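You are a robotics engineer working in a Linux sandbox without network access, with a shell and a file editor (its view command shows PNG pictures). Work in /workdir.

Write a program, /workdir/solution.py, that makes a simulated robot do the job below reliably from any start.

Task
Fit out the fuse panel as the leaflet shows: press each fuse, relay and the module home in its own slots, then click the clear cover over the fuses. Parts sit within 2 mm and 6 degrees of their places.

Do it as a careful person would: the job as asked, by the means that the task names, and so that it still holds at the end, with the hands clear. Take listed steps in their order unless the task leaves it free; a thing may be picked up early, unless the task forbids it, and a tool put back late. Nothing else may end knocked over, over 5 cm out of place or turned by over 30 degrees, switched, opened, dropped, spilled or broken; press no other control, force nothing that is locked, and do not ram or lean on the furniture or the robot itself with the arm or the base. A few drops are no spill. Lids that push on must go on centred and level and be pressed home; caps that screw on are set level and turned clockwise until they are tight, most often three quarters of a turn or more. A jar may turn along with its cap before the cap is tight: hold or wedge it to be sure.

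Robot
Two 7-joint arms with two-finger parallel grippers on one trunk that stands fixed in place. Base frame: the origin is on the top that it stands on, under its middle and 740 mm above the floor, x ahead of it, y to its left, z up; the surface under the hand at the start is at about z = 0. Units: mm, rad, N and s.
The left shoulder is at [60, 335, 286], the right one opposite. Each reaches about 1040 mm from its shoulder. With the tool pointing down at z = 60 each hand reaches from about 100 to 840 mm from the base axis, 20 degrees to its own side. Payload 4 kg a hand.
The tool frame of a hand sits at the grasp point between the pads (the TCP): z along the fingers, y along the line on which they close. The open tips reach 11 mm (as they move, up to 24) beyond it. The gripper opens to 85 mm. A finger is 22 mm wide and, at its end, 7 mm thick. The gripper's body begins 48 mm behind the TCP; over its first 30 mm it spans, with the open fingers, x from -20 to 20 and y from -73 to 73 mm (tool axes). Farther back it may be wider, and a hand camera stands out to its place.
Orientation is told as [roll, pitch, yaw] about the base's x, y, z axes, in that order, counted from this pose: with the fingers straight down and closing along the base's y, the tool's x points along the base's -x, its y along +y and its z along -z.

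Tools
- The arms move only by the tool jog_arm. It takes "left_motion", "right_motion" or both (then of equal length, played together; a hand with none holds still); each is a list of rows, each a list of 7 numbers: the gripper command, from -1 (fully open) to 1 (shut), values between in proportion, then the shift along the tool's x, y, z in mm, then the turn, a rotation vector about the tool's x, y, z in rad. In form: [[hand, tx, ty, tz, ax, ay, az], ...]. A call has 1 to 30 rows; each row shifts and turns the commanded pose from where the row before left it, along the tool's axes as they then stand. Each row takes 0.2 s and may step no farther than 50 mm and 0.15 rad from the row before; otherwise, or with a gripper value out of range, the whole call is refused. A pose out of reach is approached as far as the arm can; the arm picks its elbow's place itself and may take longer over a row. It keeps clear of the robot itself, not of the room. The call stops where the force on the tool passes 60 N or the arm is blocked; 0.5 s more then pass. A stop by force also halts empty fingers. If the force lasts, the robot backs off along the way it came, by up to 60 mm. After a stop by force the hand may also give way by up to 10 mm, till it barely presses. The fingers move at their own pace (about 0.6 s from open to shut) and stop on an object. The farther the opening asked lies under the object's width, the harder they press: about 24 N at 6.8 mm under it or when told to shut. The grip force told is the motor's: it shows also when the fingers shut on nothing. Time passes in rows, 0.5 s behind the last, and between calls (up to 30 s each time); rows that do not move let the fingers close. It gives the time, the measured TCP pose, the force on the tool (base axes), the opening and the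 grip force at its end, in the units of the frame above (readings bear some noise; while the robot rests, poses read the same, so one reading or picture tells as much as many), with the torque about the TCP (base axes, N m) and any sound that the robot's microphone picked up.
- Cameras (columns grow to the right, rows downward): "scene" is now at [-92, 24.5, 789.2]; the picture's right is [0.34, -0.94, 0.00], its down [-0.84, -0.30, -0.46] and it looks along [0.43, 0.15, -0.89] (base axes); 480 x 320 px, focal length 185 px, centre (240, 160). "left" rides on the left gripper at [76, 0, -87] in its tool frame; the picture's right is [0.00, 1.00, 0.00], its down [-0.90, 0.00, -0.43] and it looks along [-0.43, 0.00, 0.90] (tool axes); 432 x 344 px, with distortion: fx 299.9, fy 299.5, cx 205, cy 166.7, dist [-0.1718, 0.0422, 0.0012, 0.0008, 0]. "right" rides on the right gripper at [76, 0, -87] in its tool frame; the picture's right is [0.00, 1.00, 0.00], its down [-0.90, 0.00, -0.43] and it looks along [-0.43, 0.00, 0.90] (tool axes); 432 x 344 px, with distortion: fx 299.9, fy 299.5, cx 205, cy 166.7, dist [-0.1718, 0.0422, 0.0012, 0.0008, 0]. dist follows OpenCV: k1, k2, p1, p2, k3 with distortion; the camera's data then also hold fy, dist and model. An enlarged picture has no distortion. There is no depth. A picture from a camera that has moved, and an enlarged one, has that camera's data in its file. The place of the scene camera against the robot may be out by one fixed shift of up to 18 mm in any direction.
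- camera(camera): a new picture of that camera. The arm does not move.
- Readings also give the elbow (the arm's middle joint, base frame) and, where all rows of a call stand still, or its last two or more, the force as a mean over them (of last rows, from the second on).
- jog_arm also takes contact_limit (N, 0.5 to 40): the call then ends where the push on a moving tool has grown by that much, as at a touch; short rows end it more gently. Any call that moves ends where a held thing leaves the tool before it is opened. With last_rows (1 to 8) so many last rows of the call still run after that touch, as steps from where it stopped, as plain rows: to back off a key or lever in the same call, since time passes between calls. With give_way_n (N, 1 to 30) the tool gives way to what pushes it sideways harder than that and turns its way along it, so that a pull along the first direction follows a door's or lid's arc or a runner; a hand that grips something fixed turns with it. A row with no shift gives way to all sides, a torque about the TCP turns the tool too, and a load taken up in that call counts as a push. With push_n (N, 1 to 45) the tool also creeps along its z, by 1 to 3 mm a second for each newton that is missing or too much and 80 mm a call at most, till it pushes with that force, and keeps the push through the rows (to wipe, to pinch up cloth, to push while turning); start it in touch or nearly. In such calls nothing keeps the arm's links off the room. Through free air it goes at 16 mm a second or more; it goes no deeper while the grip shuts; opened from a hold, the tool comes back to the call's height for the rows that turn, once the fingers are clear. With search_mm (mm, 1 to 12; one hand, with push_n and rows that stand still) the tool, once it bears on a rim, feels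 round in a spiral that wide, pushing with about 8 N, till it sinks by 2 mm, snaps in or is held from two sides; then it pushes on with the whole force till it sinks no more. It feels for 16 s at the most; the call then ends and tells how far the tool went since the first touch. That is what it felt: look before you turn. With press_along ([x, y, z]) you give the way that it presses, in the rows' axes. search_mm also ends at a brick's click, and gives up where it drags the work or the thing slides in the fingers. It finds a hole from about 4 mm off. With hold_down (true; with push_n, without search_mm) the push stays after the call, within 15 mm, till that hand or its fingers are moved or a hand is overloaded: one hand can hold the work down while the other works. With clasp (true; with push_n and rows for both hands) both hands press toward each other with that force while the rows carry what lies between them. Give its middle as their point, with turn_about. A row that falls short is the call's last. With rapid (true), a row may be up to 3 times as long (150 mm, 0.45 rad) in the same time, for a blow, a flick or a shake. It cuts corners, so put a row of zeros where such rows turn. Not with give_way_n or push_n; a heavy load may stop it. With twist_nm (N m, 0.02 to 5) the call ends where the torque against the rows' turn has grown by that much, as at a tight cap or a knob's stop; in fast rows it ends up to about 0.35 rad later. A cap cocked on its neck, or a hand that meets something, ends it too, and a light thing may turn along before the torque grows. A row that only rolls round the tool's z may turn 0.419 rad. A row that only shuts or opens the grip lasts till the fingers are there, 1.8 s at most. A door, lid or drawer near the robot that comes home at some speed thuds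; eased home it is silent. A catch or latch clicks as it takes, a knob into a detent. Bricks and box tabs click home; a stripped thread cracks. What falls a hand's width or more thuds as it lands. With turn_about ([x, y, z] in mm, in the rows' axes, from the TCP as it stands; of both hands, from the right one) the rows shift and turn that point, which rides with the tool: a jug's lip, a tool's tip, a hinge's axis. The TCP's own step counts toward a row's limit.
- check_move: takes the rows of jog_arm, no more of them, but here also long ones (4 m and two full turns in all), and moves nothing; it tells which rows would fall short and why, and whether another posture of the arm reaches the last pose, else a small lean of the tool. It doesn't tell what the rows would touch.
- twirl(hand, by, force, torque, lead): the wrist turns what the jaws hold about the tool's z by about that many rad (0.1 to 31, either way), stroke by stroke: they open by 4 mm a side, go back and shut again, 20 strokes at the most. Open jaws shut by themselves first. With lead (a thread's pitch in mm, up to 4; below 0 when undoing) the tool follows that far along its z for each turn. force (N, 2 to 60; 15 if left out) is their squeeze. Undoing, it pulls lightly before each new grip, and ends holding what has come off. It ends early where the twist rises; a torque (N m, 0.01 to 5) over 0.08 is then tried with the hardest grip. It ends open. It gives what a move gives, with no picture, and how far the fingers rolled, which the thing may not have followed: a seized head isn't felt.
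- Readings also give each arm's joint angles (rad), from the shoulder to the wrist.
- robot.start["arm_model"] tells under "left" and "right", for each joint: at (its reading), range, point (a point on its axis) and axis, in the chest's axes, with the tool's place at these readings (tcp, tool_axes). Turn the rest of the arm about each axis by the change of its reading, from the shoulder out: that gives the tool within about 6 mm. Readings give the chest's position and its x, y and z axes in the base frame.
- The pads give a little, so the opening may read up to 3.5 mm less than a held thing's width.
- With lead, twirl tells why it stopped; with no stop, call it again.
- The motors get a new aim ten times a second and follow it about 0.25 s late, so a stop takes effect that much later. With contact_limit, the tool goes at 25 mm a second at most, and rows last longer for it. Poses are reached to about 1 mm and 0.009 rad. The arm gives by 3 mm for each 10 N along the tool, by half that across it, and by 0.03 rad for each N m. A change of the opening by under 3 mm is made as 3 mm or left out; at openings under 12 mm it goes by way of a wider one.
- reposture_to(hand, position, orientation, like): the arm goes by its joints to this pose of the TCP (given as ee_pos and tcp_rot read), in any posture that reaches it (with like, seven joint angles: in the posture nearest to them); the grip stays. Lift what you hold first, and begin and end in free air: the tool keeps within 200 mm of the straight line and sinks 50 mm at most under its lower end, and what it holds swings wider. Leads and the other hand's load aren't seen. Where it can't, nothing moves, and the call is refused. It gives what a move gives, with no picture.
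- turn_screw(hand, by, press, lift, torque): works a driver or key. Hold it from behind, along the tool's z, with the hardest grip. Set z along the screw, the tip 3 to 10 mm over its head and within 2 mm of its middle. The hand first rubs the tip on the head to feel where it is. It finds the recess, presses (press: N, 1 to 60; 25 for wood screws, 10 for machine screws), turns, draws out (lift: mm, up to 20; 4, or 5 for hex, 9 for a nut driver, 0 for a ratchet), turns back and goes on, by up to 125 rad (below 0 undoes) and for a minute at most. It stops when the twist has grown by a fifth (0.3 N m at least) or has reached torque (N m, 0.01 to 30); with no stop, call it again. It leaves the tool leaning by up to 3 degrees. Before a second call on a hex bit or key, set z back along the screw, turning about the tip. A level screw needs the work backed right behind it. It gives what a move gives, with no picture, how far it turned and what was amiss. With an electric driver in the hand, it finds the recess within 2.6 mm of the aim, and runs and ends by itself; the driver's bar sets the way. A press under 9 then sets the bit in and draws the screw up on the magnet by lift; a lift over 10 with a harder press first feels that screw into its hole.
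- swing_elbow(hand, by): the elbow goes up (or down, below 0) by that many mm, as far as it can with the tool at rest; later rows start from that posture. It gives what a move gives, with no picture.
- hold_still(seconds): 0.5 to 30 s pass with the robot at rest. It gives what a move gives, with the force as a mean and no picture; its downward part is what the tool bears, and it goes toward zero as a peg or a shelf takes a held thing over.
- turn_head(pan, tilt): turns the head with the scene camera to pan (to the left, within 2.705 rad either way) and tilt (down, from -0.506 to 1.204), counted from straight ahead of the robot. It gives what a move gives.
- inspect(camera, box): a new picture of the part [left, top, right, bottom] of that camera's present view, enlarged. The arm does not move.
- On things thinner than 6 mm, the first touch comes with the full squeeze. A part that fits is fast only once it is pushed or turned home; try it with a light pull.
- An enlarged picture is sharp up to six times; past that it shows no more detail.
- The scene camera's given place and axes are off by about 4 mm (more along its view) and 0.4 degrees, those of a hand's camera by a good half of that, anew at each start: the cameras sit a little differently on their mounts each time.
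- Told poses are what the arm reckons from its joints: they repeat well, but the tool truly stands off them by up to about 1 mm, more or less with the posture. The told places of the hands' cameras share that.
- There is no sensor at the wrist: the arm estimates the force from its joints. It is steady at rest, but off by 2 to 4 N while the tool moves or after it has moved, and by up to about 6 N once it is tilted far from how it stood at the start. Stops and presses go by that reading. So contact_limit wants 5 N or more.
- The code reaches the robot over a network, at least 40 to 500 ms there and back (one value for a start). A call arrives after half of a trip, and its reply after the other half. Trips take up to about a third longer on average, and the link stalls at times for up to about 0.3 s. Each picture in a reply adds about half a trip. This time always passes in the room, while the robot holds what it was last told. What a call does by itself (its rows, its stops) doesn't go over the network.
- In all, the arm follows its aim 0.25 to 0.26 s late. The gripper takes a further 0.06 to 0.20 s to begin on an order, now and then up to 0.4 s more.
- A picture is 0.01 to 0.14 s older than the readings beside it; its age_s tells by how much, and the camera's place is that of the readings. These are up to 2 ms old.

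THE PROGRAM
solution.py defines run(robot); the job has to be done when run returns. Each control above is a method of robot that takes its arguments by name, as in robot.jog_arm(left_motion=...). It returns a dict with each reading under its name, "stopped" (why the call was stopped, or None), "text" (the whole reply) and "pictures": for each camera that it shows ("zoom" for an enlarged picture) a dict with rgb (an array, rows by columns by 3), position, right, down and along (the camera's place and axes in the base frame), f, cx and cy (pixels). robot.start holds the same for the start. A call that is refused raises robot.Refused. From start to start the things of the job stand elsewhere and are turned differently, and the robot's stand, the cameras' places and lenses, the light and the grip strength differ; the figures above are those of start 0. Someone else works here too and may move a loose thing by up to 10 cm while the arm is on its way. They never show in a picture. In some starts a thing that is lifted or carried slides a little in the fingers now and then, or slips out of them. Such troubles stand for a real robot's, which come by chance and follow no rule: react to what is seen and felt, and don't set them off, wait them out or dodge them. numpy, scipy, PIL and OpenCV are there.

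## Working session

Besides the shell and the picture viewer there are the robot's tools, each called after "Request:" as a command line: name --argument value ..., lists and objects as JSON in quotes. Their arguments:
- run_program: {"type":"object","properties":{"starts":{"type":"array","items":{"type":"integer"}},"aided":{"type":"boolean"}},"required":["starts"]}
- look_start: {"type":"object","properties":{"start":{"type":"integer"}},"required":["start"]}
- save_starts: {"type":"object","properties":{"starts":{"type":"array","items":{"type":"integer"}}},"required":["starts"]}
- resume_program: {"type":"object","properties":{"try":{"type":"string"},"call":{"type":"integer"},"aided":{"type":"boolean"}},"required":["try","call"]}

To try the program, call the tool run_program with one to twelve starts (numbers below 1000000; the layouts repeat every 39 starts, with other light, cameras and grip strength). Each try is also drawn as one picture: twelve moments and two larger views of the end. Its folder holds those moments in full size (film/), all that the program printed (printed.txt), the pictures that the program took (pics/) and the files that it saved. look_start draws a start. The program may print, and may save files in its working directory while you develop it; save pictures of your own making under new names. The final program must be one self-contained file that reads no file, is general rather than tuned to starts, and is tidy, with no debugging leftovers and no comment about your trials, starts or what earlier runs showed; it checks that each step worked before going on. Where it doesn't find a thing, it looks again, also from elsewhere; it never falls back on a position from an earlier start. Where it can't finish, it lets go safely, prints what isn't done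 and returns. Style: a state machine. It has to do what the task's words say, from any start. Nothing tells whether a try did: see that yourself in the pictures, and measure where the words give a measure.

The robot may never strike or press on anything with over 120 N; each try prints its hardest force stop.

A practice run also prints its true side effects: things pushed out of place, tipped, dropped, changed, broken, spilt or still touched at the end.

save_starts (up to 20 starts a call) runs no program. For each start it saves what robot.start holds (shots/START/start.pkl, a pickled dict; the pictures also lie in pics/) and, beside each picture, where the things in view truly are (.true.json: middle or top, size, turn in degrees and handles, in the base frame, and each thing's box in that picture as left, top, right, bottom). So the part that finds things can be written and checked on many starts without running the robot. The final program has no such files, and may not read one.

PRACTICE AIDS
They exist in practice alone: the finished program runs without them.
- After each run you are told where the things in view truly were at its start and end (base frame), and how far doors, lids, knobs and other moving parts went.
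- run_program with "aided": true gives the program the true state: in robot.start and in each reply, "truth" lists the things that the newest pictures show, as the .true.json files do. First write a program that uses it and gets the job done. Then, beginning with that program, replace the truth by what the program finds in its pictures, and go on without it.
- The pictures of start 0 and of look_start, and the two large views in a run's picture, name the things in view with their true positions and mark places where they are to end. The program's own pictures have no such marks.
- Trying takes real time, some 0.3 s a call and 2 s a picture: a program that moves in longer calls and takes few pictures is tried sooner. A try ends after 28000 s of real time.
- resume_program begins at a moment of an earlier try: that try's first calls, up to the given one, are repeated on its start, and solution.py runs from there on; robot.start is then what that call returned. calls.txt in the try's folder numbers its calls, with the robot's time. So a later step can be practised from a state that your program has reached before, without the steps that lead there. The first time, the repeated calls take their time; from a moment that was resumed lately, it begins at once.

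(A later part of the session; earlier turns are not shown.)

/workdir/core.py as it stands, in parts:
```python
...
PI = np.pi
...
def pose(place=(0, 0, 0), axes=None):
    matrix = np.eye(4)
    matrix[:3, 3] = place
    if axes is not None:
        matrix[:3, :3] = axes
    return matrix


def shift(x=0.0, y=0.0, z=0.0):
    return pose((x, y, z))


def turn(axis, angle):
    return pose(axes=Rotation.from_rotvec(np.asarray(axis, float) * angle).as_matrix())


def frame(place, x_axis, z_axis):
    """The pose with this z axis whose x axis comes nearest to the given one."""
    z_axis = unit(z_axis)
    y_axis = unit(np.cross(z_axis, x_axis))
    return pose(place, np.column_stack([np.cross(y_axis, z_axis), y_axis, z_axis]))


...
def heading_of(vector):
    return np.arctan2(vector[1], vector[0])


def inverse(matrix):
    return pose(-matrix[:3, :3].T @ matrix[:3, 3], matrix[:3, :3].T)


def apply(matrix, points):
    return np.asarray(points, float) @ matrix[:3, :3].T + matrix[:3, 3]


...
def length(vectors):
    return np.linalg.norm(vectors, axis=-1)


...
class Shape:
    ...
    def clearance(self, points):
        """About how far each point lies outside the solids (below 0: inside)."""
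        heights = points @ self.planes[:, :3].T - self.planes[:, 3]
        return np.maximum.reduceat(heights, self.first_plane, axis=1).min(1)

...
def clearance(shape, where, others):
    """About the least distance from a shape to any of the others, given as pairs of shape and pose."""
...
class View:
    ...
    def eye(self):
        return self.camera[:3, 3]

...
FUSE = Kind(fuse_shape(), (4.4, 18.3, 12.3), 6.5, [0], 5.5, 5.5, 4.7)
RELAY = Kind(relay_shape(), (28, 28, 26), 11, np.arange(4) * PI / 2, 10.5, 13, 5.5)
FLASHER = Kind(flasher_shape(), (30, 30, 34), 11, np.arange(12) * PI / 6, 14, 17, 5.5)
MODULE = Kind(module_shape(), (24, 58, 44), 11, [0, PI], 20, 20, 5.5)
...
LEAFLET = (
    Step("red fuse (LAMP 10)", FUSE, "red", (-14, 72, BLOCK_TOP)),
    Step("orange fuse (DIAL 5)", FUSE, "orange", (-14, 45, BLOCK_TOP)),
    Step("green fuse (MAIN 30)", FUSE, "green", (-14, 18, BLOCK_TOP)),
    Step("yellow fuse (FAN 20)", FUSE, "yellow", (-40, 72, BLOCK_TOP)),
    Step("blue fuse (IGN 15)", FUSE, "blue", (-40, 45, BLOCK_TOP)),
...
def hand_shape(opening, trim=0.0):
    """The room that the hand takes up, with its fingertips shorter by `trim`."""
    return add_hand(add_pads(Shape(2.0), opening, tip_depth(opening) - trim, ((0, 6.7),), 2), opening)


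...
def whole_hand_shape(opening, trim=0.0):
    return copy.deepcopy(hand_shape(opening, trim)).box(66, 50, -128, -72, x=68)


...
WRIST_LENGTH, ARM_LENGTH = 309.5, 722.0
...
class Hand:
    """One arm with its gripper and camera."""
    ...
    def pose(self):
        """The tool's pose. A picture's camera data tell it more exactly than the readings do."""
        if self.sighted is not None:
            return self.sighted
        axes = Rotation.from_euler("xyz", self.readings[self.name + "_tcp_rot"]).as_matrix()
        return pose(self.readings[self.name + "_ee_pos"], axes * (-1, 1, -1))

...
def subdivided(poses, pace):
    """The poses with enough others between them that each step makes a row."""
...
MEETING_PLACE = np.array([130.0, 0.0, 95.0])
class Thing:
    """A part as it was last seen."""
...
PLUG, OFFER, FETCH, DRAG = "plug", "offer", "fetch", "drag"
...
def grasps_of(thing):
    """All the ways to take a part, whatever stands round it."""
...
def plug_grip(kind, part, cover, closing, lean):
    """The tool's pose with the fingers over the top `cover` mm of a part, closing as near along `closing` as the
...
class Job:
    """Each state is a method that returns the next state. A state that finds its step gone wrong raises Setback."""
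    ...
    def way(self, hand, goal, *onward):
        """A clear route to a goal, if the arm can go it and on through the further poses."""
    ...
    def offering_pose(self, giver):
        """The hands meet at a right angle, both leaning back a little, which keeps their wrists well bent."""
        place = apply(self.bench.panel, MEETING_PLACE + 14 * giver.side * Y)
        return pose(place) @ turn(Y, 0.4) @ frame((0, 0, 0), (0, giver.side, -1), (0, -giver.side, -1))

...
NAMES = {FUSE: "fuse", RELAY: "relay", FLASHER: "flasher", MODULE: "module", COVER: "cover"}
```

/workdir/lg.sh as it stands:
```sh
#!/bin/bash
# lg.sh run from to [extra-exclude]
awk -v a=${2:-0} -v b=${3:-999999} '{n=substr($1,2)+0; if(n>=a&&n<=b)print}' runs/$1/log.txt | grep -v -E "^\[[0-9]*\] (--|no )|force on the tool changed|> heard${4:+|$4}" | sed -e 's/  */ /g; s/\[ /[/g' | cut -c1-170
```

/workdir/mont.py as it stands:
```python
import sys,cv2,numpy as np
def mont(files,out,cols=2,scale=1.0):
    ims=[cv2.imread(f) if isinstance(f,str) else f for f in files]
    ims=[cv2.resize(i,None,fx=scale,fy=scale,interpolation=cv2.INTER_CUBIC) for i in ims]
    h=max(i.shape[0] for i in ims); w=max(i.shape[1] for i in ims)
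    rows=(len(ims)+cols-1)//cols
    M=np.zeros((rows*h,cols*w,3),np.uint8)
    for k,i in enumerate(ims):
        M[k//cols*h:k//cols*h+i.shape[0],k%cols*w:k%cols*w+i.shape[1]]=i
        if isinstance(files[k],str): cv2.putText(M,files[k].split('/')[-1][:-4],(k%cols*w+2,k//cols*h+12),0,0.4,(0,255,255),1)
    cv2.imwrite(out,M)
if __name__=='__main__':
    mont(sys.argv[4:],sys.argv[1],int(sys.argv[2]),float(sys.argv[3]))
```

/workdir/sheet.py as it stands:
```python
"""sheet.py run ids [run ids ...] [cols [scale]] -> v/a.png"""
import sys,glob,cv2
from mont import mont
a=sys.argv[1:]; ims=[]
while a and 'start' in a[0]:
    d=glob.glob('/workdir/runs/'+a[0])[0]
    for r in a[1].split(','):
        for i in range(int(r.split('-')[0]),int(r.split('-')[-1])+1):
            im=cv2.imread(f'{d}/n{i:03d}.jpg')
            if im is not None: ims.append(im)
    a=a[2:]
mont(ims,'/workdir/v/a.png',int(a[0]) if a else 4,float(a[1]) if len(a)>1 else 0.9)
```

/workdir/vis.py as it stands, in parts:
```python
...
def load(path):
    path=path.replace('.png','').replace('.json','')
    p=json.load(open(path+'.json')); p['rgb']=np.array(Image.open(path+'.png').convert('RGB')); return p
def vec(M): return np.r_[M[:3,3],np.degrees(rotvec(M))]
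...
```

```bash
cd /workdir && grep -n -E "=====" runs/023_start5/log.txt | head -12; awk '/===== orange/{f=1} /===== green/{f=0} f' runs/023_start5/log.txt | grep -v -E "\] (--|   >)" | grep -v -E "\] no (rel|fla|mod|cov)" | sed -e 's/  */ /g' | cut -c1-150 | head -50
```

```text
38:[94] ===== red fuse (LAMP 10)
69:[141] ===== orange fuse (DIAL 5)
98:[187] ===== orange fuse (DIAL 5)
146:[312] ===== orange fuse (DIAL 5)
193:[445] ===== orange fuse (DIAL 5)
201:[460] ===== orange fuse (DIAL 5)
207:[465] ===== orange fuse (DIAL 5)
213:[470] ===== orange fuse (DIAL 5)
222:[482] ===== orange fuse (DIAL 5)
245:[557] ===== orange fuse (DIAL 5)
251:[563] ===== orange fuse (DIAL 5)
257:[570] ===== orange fuse (DIAL 5)
[141] ===== orange fuse (DIAL 5)
[142] grasp left offer 1 18.3 30.3 0.34
[145] above #31 s=0.85 k=0.87 [-1.4 -0.31 1.38 -0.11 1.28 -0.07]
[150] width 18.5 [-0.1 1.2 2.7] 40.7 [-0.11 0.15 -0.56] [-0.01 0.59 0.02 2.25 0.01 0.26 2.68]
[155] held left orange [ 27.95 0.75 117. ] #32 s=0.85 k=0.81 [-0.65 0.06 -1.43 0.08 -0.44 0.05]
[158] meet 0 [ 0.37 0.79 0.5 2.11 -1.18 1.3 -0.7 ] [ 0.03 0.83 -0.56 1.94 -0.89 0.59 0.19]
[160] taker pads #33 s=0.80 k=0.00 [ 0.16 -0.3 -0.64 -0. 0.02 -0.03]
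[160] giver pads #34 s=0.52 k=0.00 [-0.05 0.17 0.5 0.01 0.01 -0.06]
[160] held left orange [ 27.45 0.75 125. ] #35 s=0.83 k=0.79 [ 1.07 -0.03 0.81 0.03 -0.93 0.15]
[162] taken 5.5 None 5.2 [ 0.6 1.4 -1.5] [-0.6 2.4 0.5]
[166] taker pads #36 s=0.70 k=0.00 [ 0.1 -0.16 -0.36 -0. -0.01 0.01]
[166] held right orange [28.05 0.79 98. ] #37 s=0.74 k=0.84 [-0.08 0.14 0.64 -0.58 0.02 0.05]
[166] own ref c=0.74 #38 s=0.71 k=0.54 [-0.03 -0.03 -0.76 1. 0.01 0.01]
[172] own c=0.28/0.74 #39 s=0.38 k=0.10 [0. 0. 0. 0. 0. 0.]
[180] taker pads #40 s=0.72 k=0.00 [ 0.16 -0.16 -0.34 -0. 0. 0. ]
[180] held right orange [ 28.19 0.78 107. ] #41 s=0.69 k=0.74 [ 0.01 0.25 -0.9 0.42 -0.01 -0. ]
[180] own ref c=0.73 #42 s=0.74 k=0.64 [-0.02 -0.21 -0.94 -0.17 0.01 0. ]
[185] SETBACK orange fuse (DIAL 5) plug the right hand did not get where it was sent (stopped in row 12 (right hand): the held thing left the tool; th
[187] ===== orange fuse (DIAL 5)
[191] no fuse grey [24. 0.08 61. ] p=0.00 [217. 156. 35.] #43 s=0.41 k=0.70 [210.85 155.25 35.14 -21.19 82.55 -8.85]
[192] FOUND fuse yellow [ 50.24 0.83 148. ] p=1.04 [341. 75. 3.] #44 s=0.74 k=0.78 [337.68 70.14 1.99 -41.78 80.61 42.42]
[193] no fuse orange [36.59 0.43 95. ] p=0.00 [396. 10. 13.] #45 s=0.57 k=0.00 [395.18 10.74 7.01 9.86 1.06 134.01]
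[197] no fuse None [ 1.78 0.74 182. ] p=0.82 [210. 163. 41.] #46 s=0.64 k=0.00 [209.86 161.34 32.19 0.68 -0.25 0.07]
[201] no fuse None [ 2.07 0.76 152. ] p=0.00 [212. 162. 41.] #47 s=0.83 k=0.00 [210.37 160.7 31.7 0.16 -3.59 179.06]
[202] no fuse orange [ 35.22 0.43 107. ] p=0.00 [396. 10. 13.] #48 s=0.54 k=0.00 [395.94 10.24 6.77 -2.51 3.6 -45.53]
[203] no fuse red [ 7.4 0.55 132. ] p=-0.18 [171. 196. 7.] #49 s=0.25 k=0.20 [170.35 202.2 5.58 69.32 65.17 -66.63]
[204] no fuse None [38.18 0.3 73. ] p=0.00 [365. 200. 3.] #50 s=0.87 k=0.00 [363.08 205.93 2.7 56.88 76.36 -56.88]
[205] no fuse None [37.78 0.35 78. ] p=0.00 [373. 202. 3.] #51 s=0.87 k=0.00 [370.78 208.19 2.71 56.84 76.38 -56.84]
[206] no fuse red [ 9.23 0.43 60. ] p=0.00 [278. 186. 10.] #52 s=0.43 k=0.63 [278.38 186.87 16.56 124.68 123.94 -9.14]
[210] FOUND fuse red [ 1.82 0.75 177. ] p=1.22 [210. 163. 42.] #53 s=0.63 k=0.00 [210.19 162.83 34.39 0.74 -2.25 179.91]
[211] no fuse red [ 8.28 0.54 54. ] p=0.05 [284. 185. 11.] #54 s=0.50 k=0.48 [283.53 184.66 17.07 -0.31 177.54 6.72]
[212] no fuse red [ 7.62 0.52 122. ] p=-0.14 [168. 190. 7.] #55 s=0.34 k=0.31 [169.57 198.64 11.97 65.86 65.44 -71.21]
[216] no fuse None [ 0.62 0.81 119. ] p=0.00 [212. 162. 41.] #56 s=0.79 k=0.00 [210.67 160.85 31.73 2.33 0.16 -0.93]
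[217] no fuse orange [ 36.73 0.43 114. ] p=0.00 [396. 11. 13.] #57 s=0.56 k=0.00 [395.46 10.89 7. -1.26 6.95 -45.86]
[221] FOUND fuse red [ 1.68 0.74 193. ] p=1.12 [210. 163. 42.] #58 s=0.63 k=0.00 [ 210.11 162.61 33.98 -0.54 2.26 -179.92]
[264] FOUND fuse red [ 0.44 0.79 172. ] p=1.42 [213. 162. 42.] #59 s=0.78 k=0.00 [212.6 162.22 34.98 2.13 0.62 -0.82]
[265] no fuse None [ 22.83 0.67 137. ] p=0.00 [358. 14. 3.] #60 s=0.01 k=0.02 [353.5 9.99 2.7 -33.31 85.48 33.41]
[266] no fuse red [ 7. 0.61 98. ] p=0.02 [185. 186. 10.] #61 s=0.38 k=0.58 [185.55 186.56 16.56 126.36 125.26 -4.03]
[267] no fuse None [28.7 0.28 81. ] p=0.00 [385. 206. 6.] #62 s=0.76 k=0.00 [ 384.91 205.82 12.3 144.23 -107.66 0. ]
[271] no fuse grey [ 0. 0.07 60. ] p=-0.00 [216. 155. 34.] #63 s=0.43 k=0.78 [211.16 156.15 36.84 -18.99 83.28 -8.46]
[272] no fuse red [ 6.67 0.39 92. ] p=0.15 [283. 194. 6.] #64 s=0.33 k=0.59 [276.78 194.41 6.42 -3.48 89.65 -2.95]
[273] no fuse red [ 7.06 0.57 120. ] p=0.00 [169. 194. 9.] #65 s=0.32 k=0.17 [ 175.57 194.69 7.91 101.47 -4.38 -142.18]
[274] no fuse None [ 24.44 0.27 100. ] p=0.00 [350. 196. 3.] #66 s=0.07 k=0.00 [350.32 201.78 2.61 70.92 68.22 -70.91]
[275] no fuse None [ 28. 0.15 103. ] p=0.00 [361. 200. 3.] #67 s=0.17 k=0.00 [ 366.69 201.88 2.7 119.27 15.7 -119.27]
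[279] no fuse red [ 5.29 0.48 71. ] p=-0.07 [280. 190. 7.] #68 s=0.38 k=0.27 [282.25 198.14 9.65 64.15 65.57 -74.82]
[280] no fuse None [ 31.88 0.32 101. ] p=0.00 [328. 219. 3.] #69 s=0.02 k=0.00 [ 333.97 220. 2.71 123.19 8.51 -123.2 ]
[281] no fuse None [ 31.5 0.37 109. ] p=0.00 [394. 212. 3.] #70 s=0.15 k=0.00 [389.08 209.05 2.66 -25.68 87.14 24.06]
[285] no fuse grey [ 30. 0.03 123. ] p=0.09 [171. -12. 11.] #71 s=0.29 k=0.53 [174.51 -9.59 13.5 139.13 56.38 -73.9 ]
[286] no fuse orange [34. 0.44 68. ] p=-0.01 [ 323. -109. 24.] #72 s=0.36 k=0.48 [ 323.19 -102.32 23.8 83.7 3.61 -1.43]
[287] no fuse grey [ 0. 0.26 80. ] p=0.00 [175. -10. 7.] #73 s=0.27 k=0.38 [168.74 -8.87 6.78 9.62 89.56 -9.29]
```

```bash
cd /workdir && ./lg.sh 023_start0 414 446; ./lg.sh 023_start12 325 420 | head -30; python sheet.py 023_start0 93,94 023_start12 16,97 023_start5 44,53 3 0.7
```

```text
[414] pressed 0.8 ['snap']
[414] ===== purple fuse (TAIL 3)
[417] grasp right fetch 6.27 18.3 30.3 0.9
[421] above #92 s=0.82 k=0.81 [0.43 0.14 0.74 -0.02 -2. -0.24]
[426] width 19.2 [-0.6 -0.4 1.1] 24.0 [-0.57 -0.2 -1.22] [1.36 1.03 0.07 1.14 -0.29 1.1 -0.94]
[434] ===== purple fuse (TAIL 3)
[438] FOUND fuse purple [264.62 0.48 243. ] p=0.76 [146. 139. 3.] #93 s=0.91 k=0.90 [140.04 137.03 2.84 -18.04 85.89 18.17]
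[439] grasp right offer 1 18.3 30.3 0.35
[442] above #94 s=0.88 k=0.86 [-1.08 -0.2 -1.21 0.2 0.87 0.31]
[443] ===== purple fuse (TAIL 3)
[326] FOUND fuse green [135.92 0.73 67. ] p=0.96 [212. 200. 41.] #78 s=0.70 k=0.00 [211.73 201.63 32.17 1.18 1. -179.63]
[335] FOUND fuse orange [28.52 0.73 83. ] p=0.32 [249. 17. 27.] #84 s=0.62 k=0.00 [246.2 17.77 18.71 28.21 -7.9 175.93]
[336] FOUND fuse orange [28.12 0.74 87. ] p=0.31 [240. -43. 19.] #85 s=0.55 k=0.00 [237.75 -45.06 10.56 -17.23 -22.9 -173.13]
[340] FOUND fuse green [135. 0.75 59. ] p=0.95 [212. 200. 41.] #86 s=0.69 k=0.00 [211.81 201.71 32.18 1.26 0.95 -179.6 ]
[341] FOUND fuse orange [29.06 0.74 87. ] p=0.34 [178. -42. 16.] #87 s=0.85 k=0.00 [176.22 -41.35 6.86 5.45 -7.21 177.8 ]
[350] FOUND fuse green [135.29 0.72 71. ] p=0.96 [212. 200. 41.] #90 s=0.69 k=0.00 [211.76 201.97 31.89 1.41 0.95 -179.55]
[363] FOUND fuse red [0.83 0.85 85. ] p=1.28 [214. 259. 42.] #91 s=0.82 k=0.00 [213.25 259.34 33.55 0.5 -0.86 -179.83]
[364] FOUND fuse yellow [49.17 0.92 78. ] p=1.23 [185. 260. 35.] #92 s=0.68 k=0.00 [186.25 259.79 31.09 0.25 -1.65 -0.27]
[365] FOUND fuse orange [30.41 0.85 86. ] p=0.87 [210. 233. 36.] #93 s=0.72 k=0.00 [211.96 233.02 31.12 -9.35 -1.84 179.05]
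[397] FOUND fuse blue [210. 0.38 16. ] p=0.31 [206. 143. 29.] #97 s=0.64 k=0.00 [204.67 143.29 23.3 1.81 12.78 -0.93]
[400] grasp right plug 0 4.4 16.4 0.4
[403] above #98 s=0.66 k=0.00 [-4.18 -0.3 -9.7 42.28 -12.97 -170.99]
[404] ===== blue fuse (IGN 15)
[405] grasp right plug 0 4.4 8.9 0.28
[408] above #99 s=0.47 k=0.24 [-6.08 8.15 14.94 -6.17 91.05 -12.37]
[409] ===== blue fuse (IGN 15)
[416] FOUND fuse green [122.4 0.32 197. ] p=0.18 [211. 205. 41.] #100 s=0.69 k=0.00 [211.08 205.09 32.13 -2.01 -5.89 0.63]
[420] FOUND fuse orange [31.91 0.63 75. ] p=0.17 [184. 21. 21.] #101 s=0.61 k=0.79 [184.15 18.42 20.62 -44.13 48.17 80.6 ]
```

View /workdir/v/a.png

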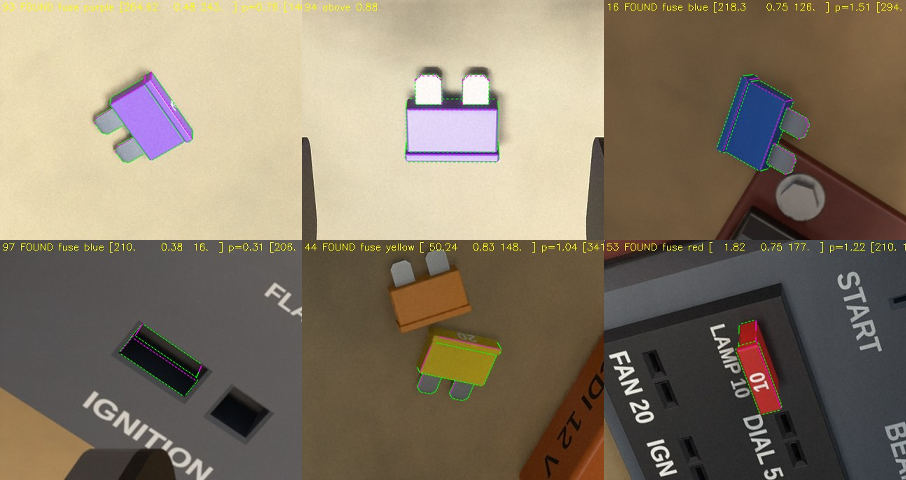

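```bash
cd /workdir && awk '/===== blue fuse/{f=1} f' runs/023_start12/log.txt | grep -v -E "\] (--|   >)" | sed -e 's/  */ /g' | cut -c1-150 | head -12; python - <<'E'
import re,glob,numpy as np
rows=[]
for d in sorted(glob.glob('/workdir/runs/02[0-3]_start*')):
    try: L=open(d+'/log.txt').read()
    except: continue
    L=L[:L.index('=====')] if '=====' in L else ''
    for k,c,v,p,s,ks in re.findall(r'FOUND (\w+) (\w+) \[([^\]]*)\] p=(\S+) .*? s=(\S+) k=(\S+)',L):
        rows.append((k,c,float(p),float(s),float(ks),float(v.split()[2]),d[-11:]))
for k in ('fuse','relay','flasher','module','cover'):
    r=[x for x in rows if x[0]==k]
    print(k,len(r),'lowest p',[(x[1],x[2],x[3],x[4]) for x in sorted(r,key=lambda x:x[2])[:5]],'lowest k',[(x[1],x[2],x[3],x[4]) for x in sorted(r,key=lambda x:x[4])[:3]])
E
```

```text
[310] ===== blue fuse (IGN 15)
[314] grasp left fetch 5.37 18.3 22.8 1.0
[317] above #76 s=0.91 k=0.87 [-1.28 0.49 0.53 -0.43 -3.26 0.65]
[318] ===== blue fuse (IGN 15)
[322] no fuse None [ 21.98 0.73 138. ] p=0.00 [424. 197. 3.] #77 s=0.01 k=0.01 [ 428.71 201.27 2.69 101.98 40.51 -102.01]
[326] FOUND fuse green [135.92 0.73 67. ] p=0.96 [212. 200. 41.] #78 s=0.70 k=0.00 [ 211.73 201.63 32.17 1.18 1. -179.63]
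[330] no fuse None [ 23.24 0.7 158. ] p=0.00 [413. 212. 3.] #79 s=0.01 k=0.01 [417.1 216.08 2.82 99.6 43.35 -99.74]
[331] no fuse orange [ 33. 0.48 124. ] p=0.00 [360. 210. 3.] #80 s=0.01 k=0.02 [364.14 205.88 2.61 -98.44 44.65 98.68]
[332] no fuse orange [28.62 0.71 91. ] p=0.33 [182. -42. 20.] #81 s=0.53 k=0.30 [187.33 -41.61 24.2 156.57 0.76 -81.73]
[333] no fuse orange [28.57 0.72 88. ] p=0.33 [182. 16. 20.] #82 s=0.49 k=0.29 [ 187.31 15.78 23.92 -155.32 0.57 81.24]
[334] no fuse blue [216. 0.31 16. ] p=0.24 [206. 137. 29.] #83 s=0.40 k=0.08 [201.03 136.3 26.38 0.32 56.96 -0.07]
[335] FOUND fuse orange [28.52 0.73 83. ] p=0.32 [249. 17. 27.] #84 s=0.62 k=0.00 [246.2 17.77 18.71 28.21 -7.9 175.93]
fuse 98 lowest p [('blue', 0.12, 0.68, 0.0), ('red', 0.19, 0.64, 0.0), ('orange', 0.28, 0.82, 0.94), ('orange', 0.4, 0.89, 0.93), ('orange', 0.4, 0.85, 0.94)] lowest k [('blue', 0.12, 0.68, 0.0), ('red', 0.19, 0.64, 0.0), ('red', 0.94, 0.57, 0.63)]
relay 47 lowest p [('grey', 0.2, 0.83, 0.78), ('grey', 0.22, 0.81, 0.81), ('grey', 0.24, 0.8, 0.79), ('grey', 0.26, 0.72, 0.66), ('grey', 0.28, 0.77, 0.7)] lowest k [('blue', 1.05, 0.71, 0.6), ('blue', 1.25, 0.7, 0.63), ('grey', 0.44, 0.71, 0.64)]
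flasher 15 lowest p [('grey', -0.06, 0.8, 0.83), ('grey', 0.09, 0.72, 0.76), ('grey', 0.15, 0.74, 0.71), ('grey', 0.19, 0.76, 0.73), ('grey', 0.19, 0.78, 0.74)] lowest k [('grey', 0.24, 0.68, 0.56), ('grey', 0.22, 0.64, 0.65), ('grey', 0.4, 0.67, 0.67)]
module 15 lowest p [('orange', 0.27, 0.82, 0.73), ('orange', 0.35, 0.84, 0.81), ('orange', 0.41, 0.9, 0.86), ('orange', 0.41, 0.89, 0.85), ('orange', 0.41, 0.9, 0.85)] lowest k [('orange', 0.42, 0.7, 0.56), ('orange', 0.73, 0.75, 0.57), ('orange', 0.7, 0.82, 0.59)]
cover 16 lowest p [('grey', 0.13, 0.8, 0.79), ('grey', 0.21, 0.78, 0.63), ('grey', 0.22, 0.85, 0.73), ('grey', 0.22, 0.86, 0.67), ('grey', 0.23, 0.7, 0.69)] lowest k [('grey', 0.38, 0.81, 0.53), ('grey', 0.47, 0.79, 0.56), ('grey', 0.23, 0.75, 0.59)]
```

```bash
cd /workdir && cat > sb.sh <<'E'
#!/bin/bash
# sb.sh run-prefix pattern before : log lines before each matching setback
for f in runs/$1*/log.txt; do grep -v -E "\] (--|no |   >)" $f | sed -e 's/  */ /g; s/\[ /[/g' | grep -B${3:-4} -E "SETBACK.*($2)" | cut -c1-135 | sed "1s|^|## ${f:5:11}\n|"; done
E
chmod +x sb.sh; ./sb.sh 023 'no way to where' 9 | grep -v pads
```

```text
## 023_start13
[296] push 17 [0.22 0.18 1.01] [-2.2 -2.8 18.6] ['snap']
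[302] touch 2.03 ['snap']
[303] push 25 [-1.09 -0.31 1.25] [-2.4 -3.8 26.4] ['snap']
[305] pressed 1.93 ['snap']
[305] ===== yellow fuse (FAN 20)
[309] grasp left offer 1.6 18.3 25.3 0.47
[312] above #73 s=0.88 k=0.94 [-0.59 -0.34 0.59 0.08 0.2 0.39]
[317] width 18.5 [0. 0.2 6.8] 39.4 [-0.33 0.12 -1.23] [-0.55 0.68 -0.12 2.02 -0.22 0.46 1.8 ]
[321] held left yellow [51.22 0.78 158. ] #74 s=0.85 k=0.89 [-0.62 0.04 -0.55 0.01 -3.84 0. ]
[321] SETBACK yellow fuse (FAN 20) hand_over the right hand has no way to where it is needed
## 023_start2/
[400] push 17 [0.97 0.08 1.67] [-0.6 -2.4 19.6] ['snap']
[406] touch 1.03 ['snap']
[407] push 25 [-1.12 -0.75 0.02] [-0.5 -3.3 22.7] ['snap']
[409] pressed 0.63 ['snap']
[409] ===== yellow fuse (FAN 20)
[413] grasp left offer 1.6 18.3 30.3 0.47
[416] above #80 s=0.90 k=0.93 [-1.3 -0.49 0.15 -0.1 1.88 -0.22]
[421] width 18.3 [0.6 -0.6 5.5] 36.1 [-0.41 -0.52 -2.1 ] [0.09 0.67 0.53 2.18 -0.48 0.56 -2.21]
[425] held left yellow [50.09 0.78 139. ] #81 s=0.83 k=0.87 [0.02 -0. 0.22 -0.03 -2.43 -0.02]
[425] SETBACK yellow fuse (FAN 20) hand_over the right hand has no way to where it is needed
## 023_start3/
[78] above #18 s=0.90 k=0.89 [-0.9 -1.1 -0.65 -0.09 0.39 -0.8 ]
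[83] width 18.5 [-0.5 0.2 1.4] 28.7 [0.18 -0.04 -0.53] [-1.17 0.57 0.3 2.38 -0.76 0.25 -2.26]
[86] SETBACK red fuse (LAMP 10) hand_over the left hand did not get where it was sent (stopped in row 8 (left hand): the held thing lef
[88] ===== red fuse (LAMP 10)
[92] FOUND fuse red [1.69 0.77 184. ] p=1.12 [157. 545. 3.] #19 s=0.87 k=0.84 [152.84 541.03 3.36 -36.41 82.76 37.56]
[93] grasp left offer 1.6 18.3 30.3 0.47
[96] above #20 s=0.91 k=0.91 [-0.92 -1. -0.68 0.12 0.56 -0.29]
[101] width 18.5 [0.5 -0.5 3.5] 29.1 [-1.2 0.01 -1.37] [-0.89 0.58 0.29 2.4 -0.31 0.36 -2.53]
[105] held left red [359.38 0.77 126. ] #21 s=0.82 k=0.84 [0.7 0.03 0.33 -0.02 -4.27 -0.02]
[105] SETBACK red fuse (LAMP 10) hand_over the right hand has no way to where it is needed
--
[218] above #47 s=0.81 k=0.67 [-0.2 -0.6 0.87 0.01 2.54 -0.72]
[223] width 0.0 [1.8 -2.7 5.1] 19.3 [-0.11 -1.8 -2.1 ] [1.25 0.78 0.17 1.9 -1.54 0.33 -0.78]
[224] SETBACK green fuse (MAIN 30) pick the fingers did not shut on the part
[226] ===== green fuse (MAIN 30)
[230] FOUND fuse green [136. 0.73 123. ] p=1.22 [226. 220. 5.] #48 s=0.85 k=0.83 [224.5 225.05 7. 76.48 91.01 -46.8 ]
[234] grasp left offer 1.6 18.3 25.3 0.48
[237] above #49 s=0.88 k=0.81 [0.21 0.4 0.15 0.6 -1.52 -0.74]
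[242] width 18.5 [0.9 -2.7 5.8] 29.0 [-1.1 0.61 -2.1 ] [1.25 0.76 0.37 2.23 0.05 0.7 -2.73]
[246] held left green [132.52 0.64 90.5 ] #50 s=0.82 k=0.82 [1.67 0.07 -2.82 0.07 3.58 0.02]
[246] SETBACK green fuse (MAIN 30) hand_over the right hand has no way to where it is needed
```

```bash
cd /workdir && ./sb.sh 023 'other hand|too little' 6 | grep -v pads; ./sb.sh 023_start[123] 'come up|no way to take|met some|not shut' 3 | grep -v pads
```

```text
## 023_start0/
[89] held left red [357. 0.62 129. ] #21 s=0.81 k=0.71 [-1.01 0.01 -1.28 0. -0.26 -0. ]
[92] meet 0 [-0.19 0.8 -0.14 1.92 -0.79 1.04 -1.04] [0.49 0.81 -0.06 1.54 -0.82 0.97 -0.12]
[94] held left red [358.1 0.63 100. ] #24 s=0.81 k=0.78 [0.93 0.01 0.47 0.02 -0.8 0.01]
[96] taken 3.5 None 0.0 [-2.2 -0.9 1.1] [-0.3 1.3 -1.8]
[96] SETBACK red fuse (LAMP 10) hand_over the other hand did not shut on the part
## 023_start13
[234] width 18.5 [-1.9 0.1 3.7] 39.7 [-0.13 -0.15 -1.2 ] [-0.45 0.8 1.02 2.37 -0.99 0.7 -1.66]
[238] held left green [139.23 0.71 110. ] #56 s=0.85 k=0.91 [-0.64 0.03 -1.78 0.01 -0.71 0. ]
[241] meet 0.25 [-0.3 0.89 0.34 1.7 -0.68 1.48 -0.98] [0.88 1.08 0.21 0.92 -0.96 1.16 -0.45]
[243] held left green [137.78 0.7 116. ] #59 s=0.80 k=0.83 [0.69 0.02 0.36 -0.07 -0.83 -0.03]
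[243] SETBACK green fuse (MAIN 30) hand_over too little of the part stands out of the fingers
## 023_start11
[71] above #23 s=0.93 k=0.91 [-1.15 0.18 -0.24 0.11 1.14 -0.4 ]
[76] width 19.2 [1.3 -0.2 2.8] 41.8 [-0.18 0.29 -1.26] [0.45 0.62 0.13 2.17 -0.13 0.39 -2.19]
[84] ===== red fuse (LAMP 10)
[84] SETBACK red fuse (LAMP 10) approach there is no way to take the part
--
[697] grasp left offer 1 58.0 70.0 0.43
[700] above #163 s=0.76 k=0.59 [-0.53 0.3 0.68 -0.15 -0.34 1.08]
[705] width 58.0 [0.2 -0.3 1.1] 41.7 [0.14 -0.24 -0.36] [-0.34 0.62 -0.34 2.28 0.67 0.31 -0.45]
[706] SETBACK ignition module pick the part did not come up with the hand
## 023_start2/
[106] FOUND fuse red [0. 0.66 201. ] p=0.92 [172. 453. 3.] #23 s=0.78 k=0.77 [166.49 456.13 4.59 19.9 89.29 -18.37]
[107] grasp left fetch 7.17 18.3 30.3 0.75
[110] above #24 s=0.78 k=0.82 [-1.05 -0.56 0.56 -0.83 0.32 -0.38]
[114] SETBACK red fuse (LAMP 10) pick the fingers met something
--
[121] grasp left fetch 8.17 18.3 30.3 0.25
[124] above #26 s=0.81 k=0.82 [-0.96 -0.44 0.59 -0.82 1.55 -0.39]
[129] width 0.0 [0.1 -3. 2.5] 26.7 [1.21 -1.27 -1.54] [0.16 0.81 0.4 2.36 0.15 0.57 -2.68]
[130] SETBACK red fuse (LAMP 10) pick the fingers did not shut on the part
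## 023_start3/
[215] grasp right fetch 5.37 18.3 25.3 0.9
[218] above #47 s=0.81 k=0.67 [-0.2 -0.6 0.87 0.01 2.54 -0.72]
[223] width 0.0 [1.8 -2.7 5.1] 19.3 [-0.11 -1.8 -2.1 ] [1.25 0.78 0.17 1.9 -1.54 0.33 -0.78]
[224] SETBACK green fuse (MAIN 30) pick the fingers did not shut on the part
--
[413] grasp left fetch 6.27 18.3 30.3 0.9
[416] above #86 s=0.92 k=0.94 [-0.69 -0.96 0.83 0.03 -1.13 -0.22]
[421] width 18.5 [-1.4 2.4 6.1] 28.6 [-0.22 -0.49 -2.13] [-2.23 0.64 -0.23 2.4 -0.28 0.39 2.65]
[422] SETBACK blue fuse (IGN 15) pick the part did not come up with the hand
```

```bash
cd /workdir && ./lg.sh 023_start0 76 100; python sheet.py 023_start0 20-25 3 0.7; python - <<'E'
from core import *
class R: start={'pictures':{'left':0,'right':0}}
L,Rr=Hand(R,{},'left'),Hand(R,{},'right')
for py in (338,138,-212):
  panel=shift(274,py,0)
  for giver,taker in ((L,Rr),(Rr,L)):
    out=[]
    for gl in (0,0.2,-0.2):
      for lean in (0,0.25,-0.25):
        held=turn(Y,gl)@frame((-6,0,22),Z,-X)
        grip=plug_grip(FUSE,held,5.5,giver.side*Z,lean)
        p=pose(apply(panel,MEETING_PLACE+14*giver.side*Y))@turn(Y,0.4)@frame((0,0,0),(0,giver.side,-1),(0,-giver.side,-1))@turn(Z,-heading_of(grip[:3,2]))
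        d=lambda h,t:int(length(apply(t,-WRIST_LENGTH*Z)-h.shoulder))
        out.append((gl,lean,d(giver,p),d(taker,p@grip)))
    print(py,giver.name,out)
E
```

```text
[77] grasp left offer 1.6 18.3 30.3 0.47
[80] above #20 s=0.88 k=0.90 [-0.66 0.39 -0.26 0.1 -0.48 -0.36]
[85] width 18.5 [-2.5 1.4 7.1] 24.2 [0.38 -0.6 -1.35] [0.18 0.62 -0.07 2.18 0.14 0.16 -0.03]
[89] held left red [357. 0.62 129. ] #21 s=0.81 k=0.71 [-1.01 0.01 -1.28 0. -0.26 -0. ]
[92] meet 0 [-0.19 0.8 -0.14 1.92 -0.79 1.04 -1.04] [0.49 0.81 -0.06 1.54 -0.82 0.97 -0.12]
[94] taker pads #22 s=0.86 k=0.00 [-0.94 -0.12 -0.48 -0. 0.02 -0.03]
[94] giver pads #23 s=0.65 k=0.00 [-0.07 -0.2 -0.1 0. -0. 0.01]
[94] held left red [358.1 0.63 100. ] #24 s=0.81 k=0.78 [0.93 0.01 0.47 0.02 -0.8 0.01]
[96] taken 3.5 None 0.0 [-2.2 -0.9 1.1] [-0.3 1.3 -1.8]
[96] SETBACK red fuse (LAMP 10) hand_over the other hand did not shut on the part
338 left [(0, 0, 489, 608), (0, 0.25, 489, 611), (0, -0.25, 489, 604), (0.2, 0, 489, 564), (0.2, 0.25, 489, 569), (0.2, -0.25, 489, 562), (-0.2, 0, 489, 660), (-0.2, 0.25, 489, 662), (-0.2, -0.25, 489, 654)]
338 right [(0, 0, 614, 500), (0, 0.25, 614, 505), (0, -0.25, 614, 496), (0.2, 0, 614, 504), (0.2, 0.25, 614, 508), (0.2, -0.25, 614, 501), (-0.2, 0, 614, 497), (-0.2, 0.25, 614, 503), (-0.2, -0.25, 614, 492)]
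138 left [(0, 0, 430, 489), (0, 0.25, 430, 494), (0, -0.25, 430, 484), (0.2, 0, 430, 452), (0.2, 0.25, 430, 457), (0.2, -0.25, 430, 449), (-0.2, 0, 430, 533), (-0.2, 0.25, 430, 537), (-0.2, -0.25, 430, 527)]
138 right [(0, 0, 491, 436), (0, 0.25, 491, 442), (0, -0.25, 491, 431), (0.2, 0, 491, 422), (0.2, 0.25, 491, 427), (0.2, -0.25, 491, 418), (-0.2, 0, 491, 456), (-0.2, 0.25, 491, 462), (-0.2, -0.25, 491, 450)]
-212 left [(0, 0, 532, 451), (0, 0.25, 532, 456), (0, -0.25, 532, 446), (0.2, 0, 532, 444), (0.2, 0.25, 532, 448), (0.2, -0.25, 532, 440), (-0.2, 0, 532, 462), (-0.2, 0.25, 532, 468), (-0.2, -0.25, 532, 456)]
-212 right [(0, 0, 443, 527), (0, 0.25, 443, 531), (0, -0.25, 443, 523), (0.2, 0, 443, 487), (0.2, 0.25, 443, 492), (0.2, -0.25, 443, 484), (-0.2, 0, 443, 575), (-0.2, 0.25, 443, 579), (-0.2, -0.25, 443, 569)]
```

View /workdir/v/a.png

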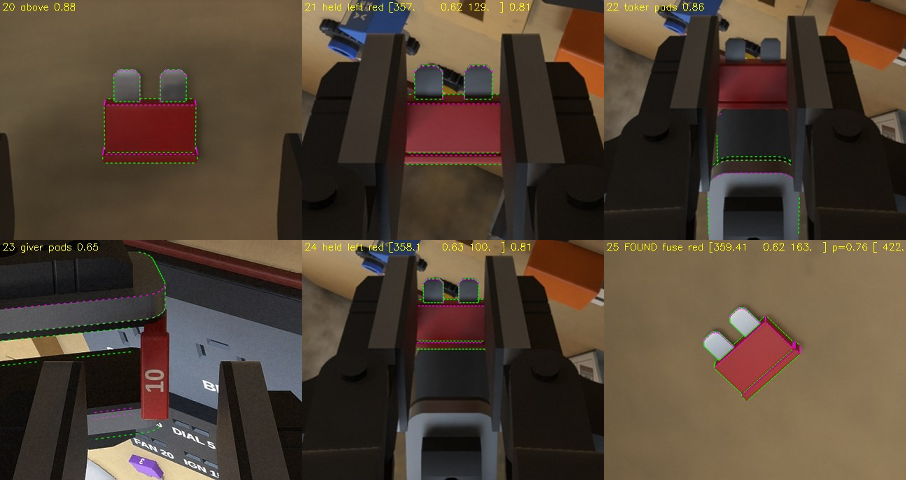

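```bash
cd /workdir && cat > fake.py <<'E'
import pickle,core,numpy as np
from core import *
from vis import vec
core.log=lambda *a:None; core.note=lambda *a:None; core.vec=vec
class Fake:
    class Refused(Exception): pass
    def __init__(s,n=2): s.start=pickle.load(open(f'/workdir/shots/{n}/start.pkl','rb'))
    def check_move(s,**k): return {'text':''}
def job(px,py,n=2):
    j=Job(Fake(n)); j.bench.panel=shift(px,py); j.bench.sheet=shift(px+236,py)
    for h in j.hands: h.sighted=h.rest; j.readings[h.name+'_joint angles']=[0]*7
    return j
E
python - <<'E'
from fake import *
j=job(274,338); j.step=LEAFLET[3]
for kind in (FUSE,RELAY,FLASHER,MODULE):
  th=Thing(kind,'red',shift(400,300,kind.size[0]/2)@turn(Y,PI/2)@pose(-kind.centre))
  for g in [g for g in grasps_of(th) if g.purpose==OFFER][:3]:
    held=inverse(g.tool)@th.pose
    r=[]
    for lean in (0,0.25):
        for cover in np.arange(20,0,-0.1):
            grip=plug_grip(kind,held,cover,Z,lean)
            if clearance(hand_shape(round(kind.size[0])),grip,[(hand_shape(round(g.width,1)),np.eye(4))])>1.2: break
        r.append(round(cover,1))
    if kind is FUSE:
        giver,taker=j.left,j.right
        grip=plug_grip(kind,held,6.5,Z,0.25); p=j.offering_pose(giver)@turn(Z,-heading_of(grip[:3,2])); goal=p@grip@shift(z=-90)
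        taker.asked_opening=24
        r+=[bool(j.way(taker,goal)),vec(goal),round(clearance(whole_hand_shape(20),goal,j.bench.tall_obstacles))]
        for h in (145,215,300):
            route=taker.route(goal,h); r.append([(round(min(clearance(whole_hand_shape(20),t,[o]) for t in subdivided(route[:-1],30)))) for o in j.bench.tall_obstacles])
    print(NAMES[kind],round(held[2,2],2),round(g.share,2),r)
E
```

```text
fuse 0.0 0.39 [np.float64(6.7), np.float64(8.2), True, array([ 438.19,  247.92,  161.65, -132.79,   11.15,   26.92]), 39, [132, -33, 22], [185, -2, 42], [219, 20, 73]]
fuse -0.2 0.48 [np.float64(4.2), np.float64(5.5), False, array([ 443.67,  266.47,  174.97, -143.44,    5.26,   27.94]), 40, [145, -19, 16], [185, -14, 29], [245, 17, 60]]
fuse 0.2 0.18 [np.float64(8.3), np.float64(9.7), True, array([ 430.65,  230.95,  143.48, -121.82,   16.25,   26.39]), 38, [112, -48, 29], [182, -10, 52], [195, 32, 80]]
relay 0.0 0.32 [np.float64(20.0), np.float64(20.0)]
relay -0.2 0.4 [np.float64(20.0), np.float64(20.0)]
relay 0.2 0.23 [np.float64(20.0), np.float64(20.0)]
flasher 0.0 0.4 [np.float64(20.0), np.float64(20.0)]
flasher -0.2 0.45 [np.float64(20.0), np.float64(20.0)]
flasher 0.2 0.4 [np.float64(20.0), np.float64(20.0)]
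module 0.0 0.43 [np.float64(20.0), np.float64(20.0)]
module -0.2 0.41 [np.float64(20.0), np.float64(20.0)]
module 0.2 0.33 [np.float64(20.0), np.float64(20.0)]
```

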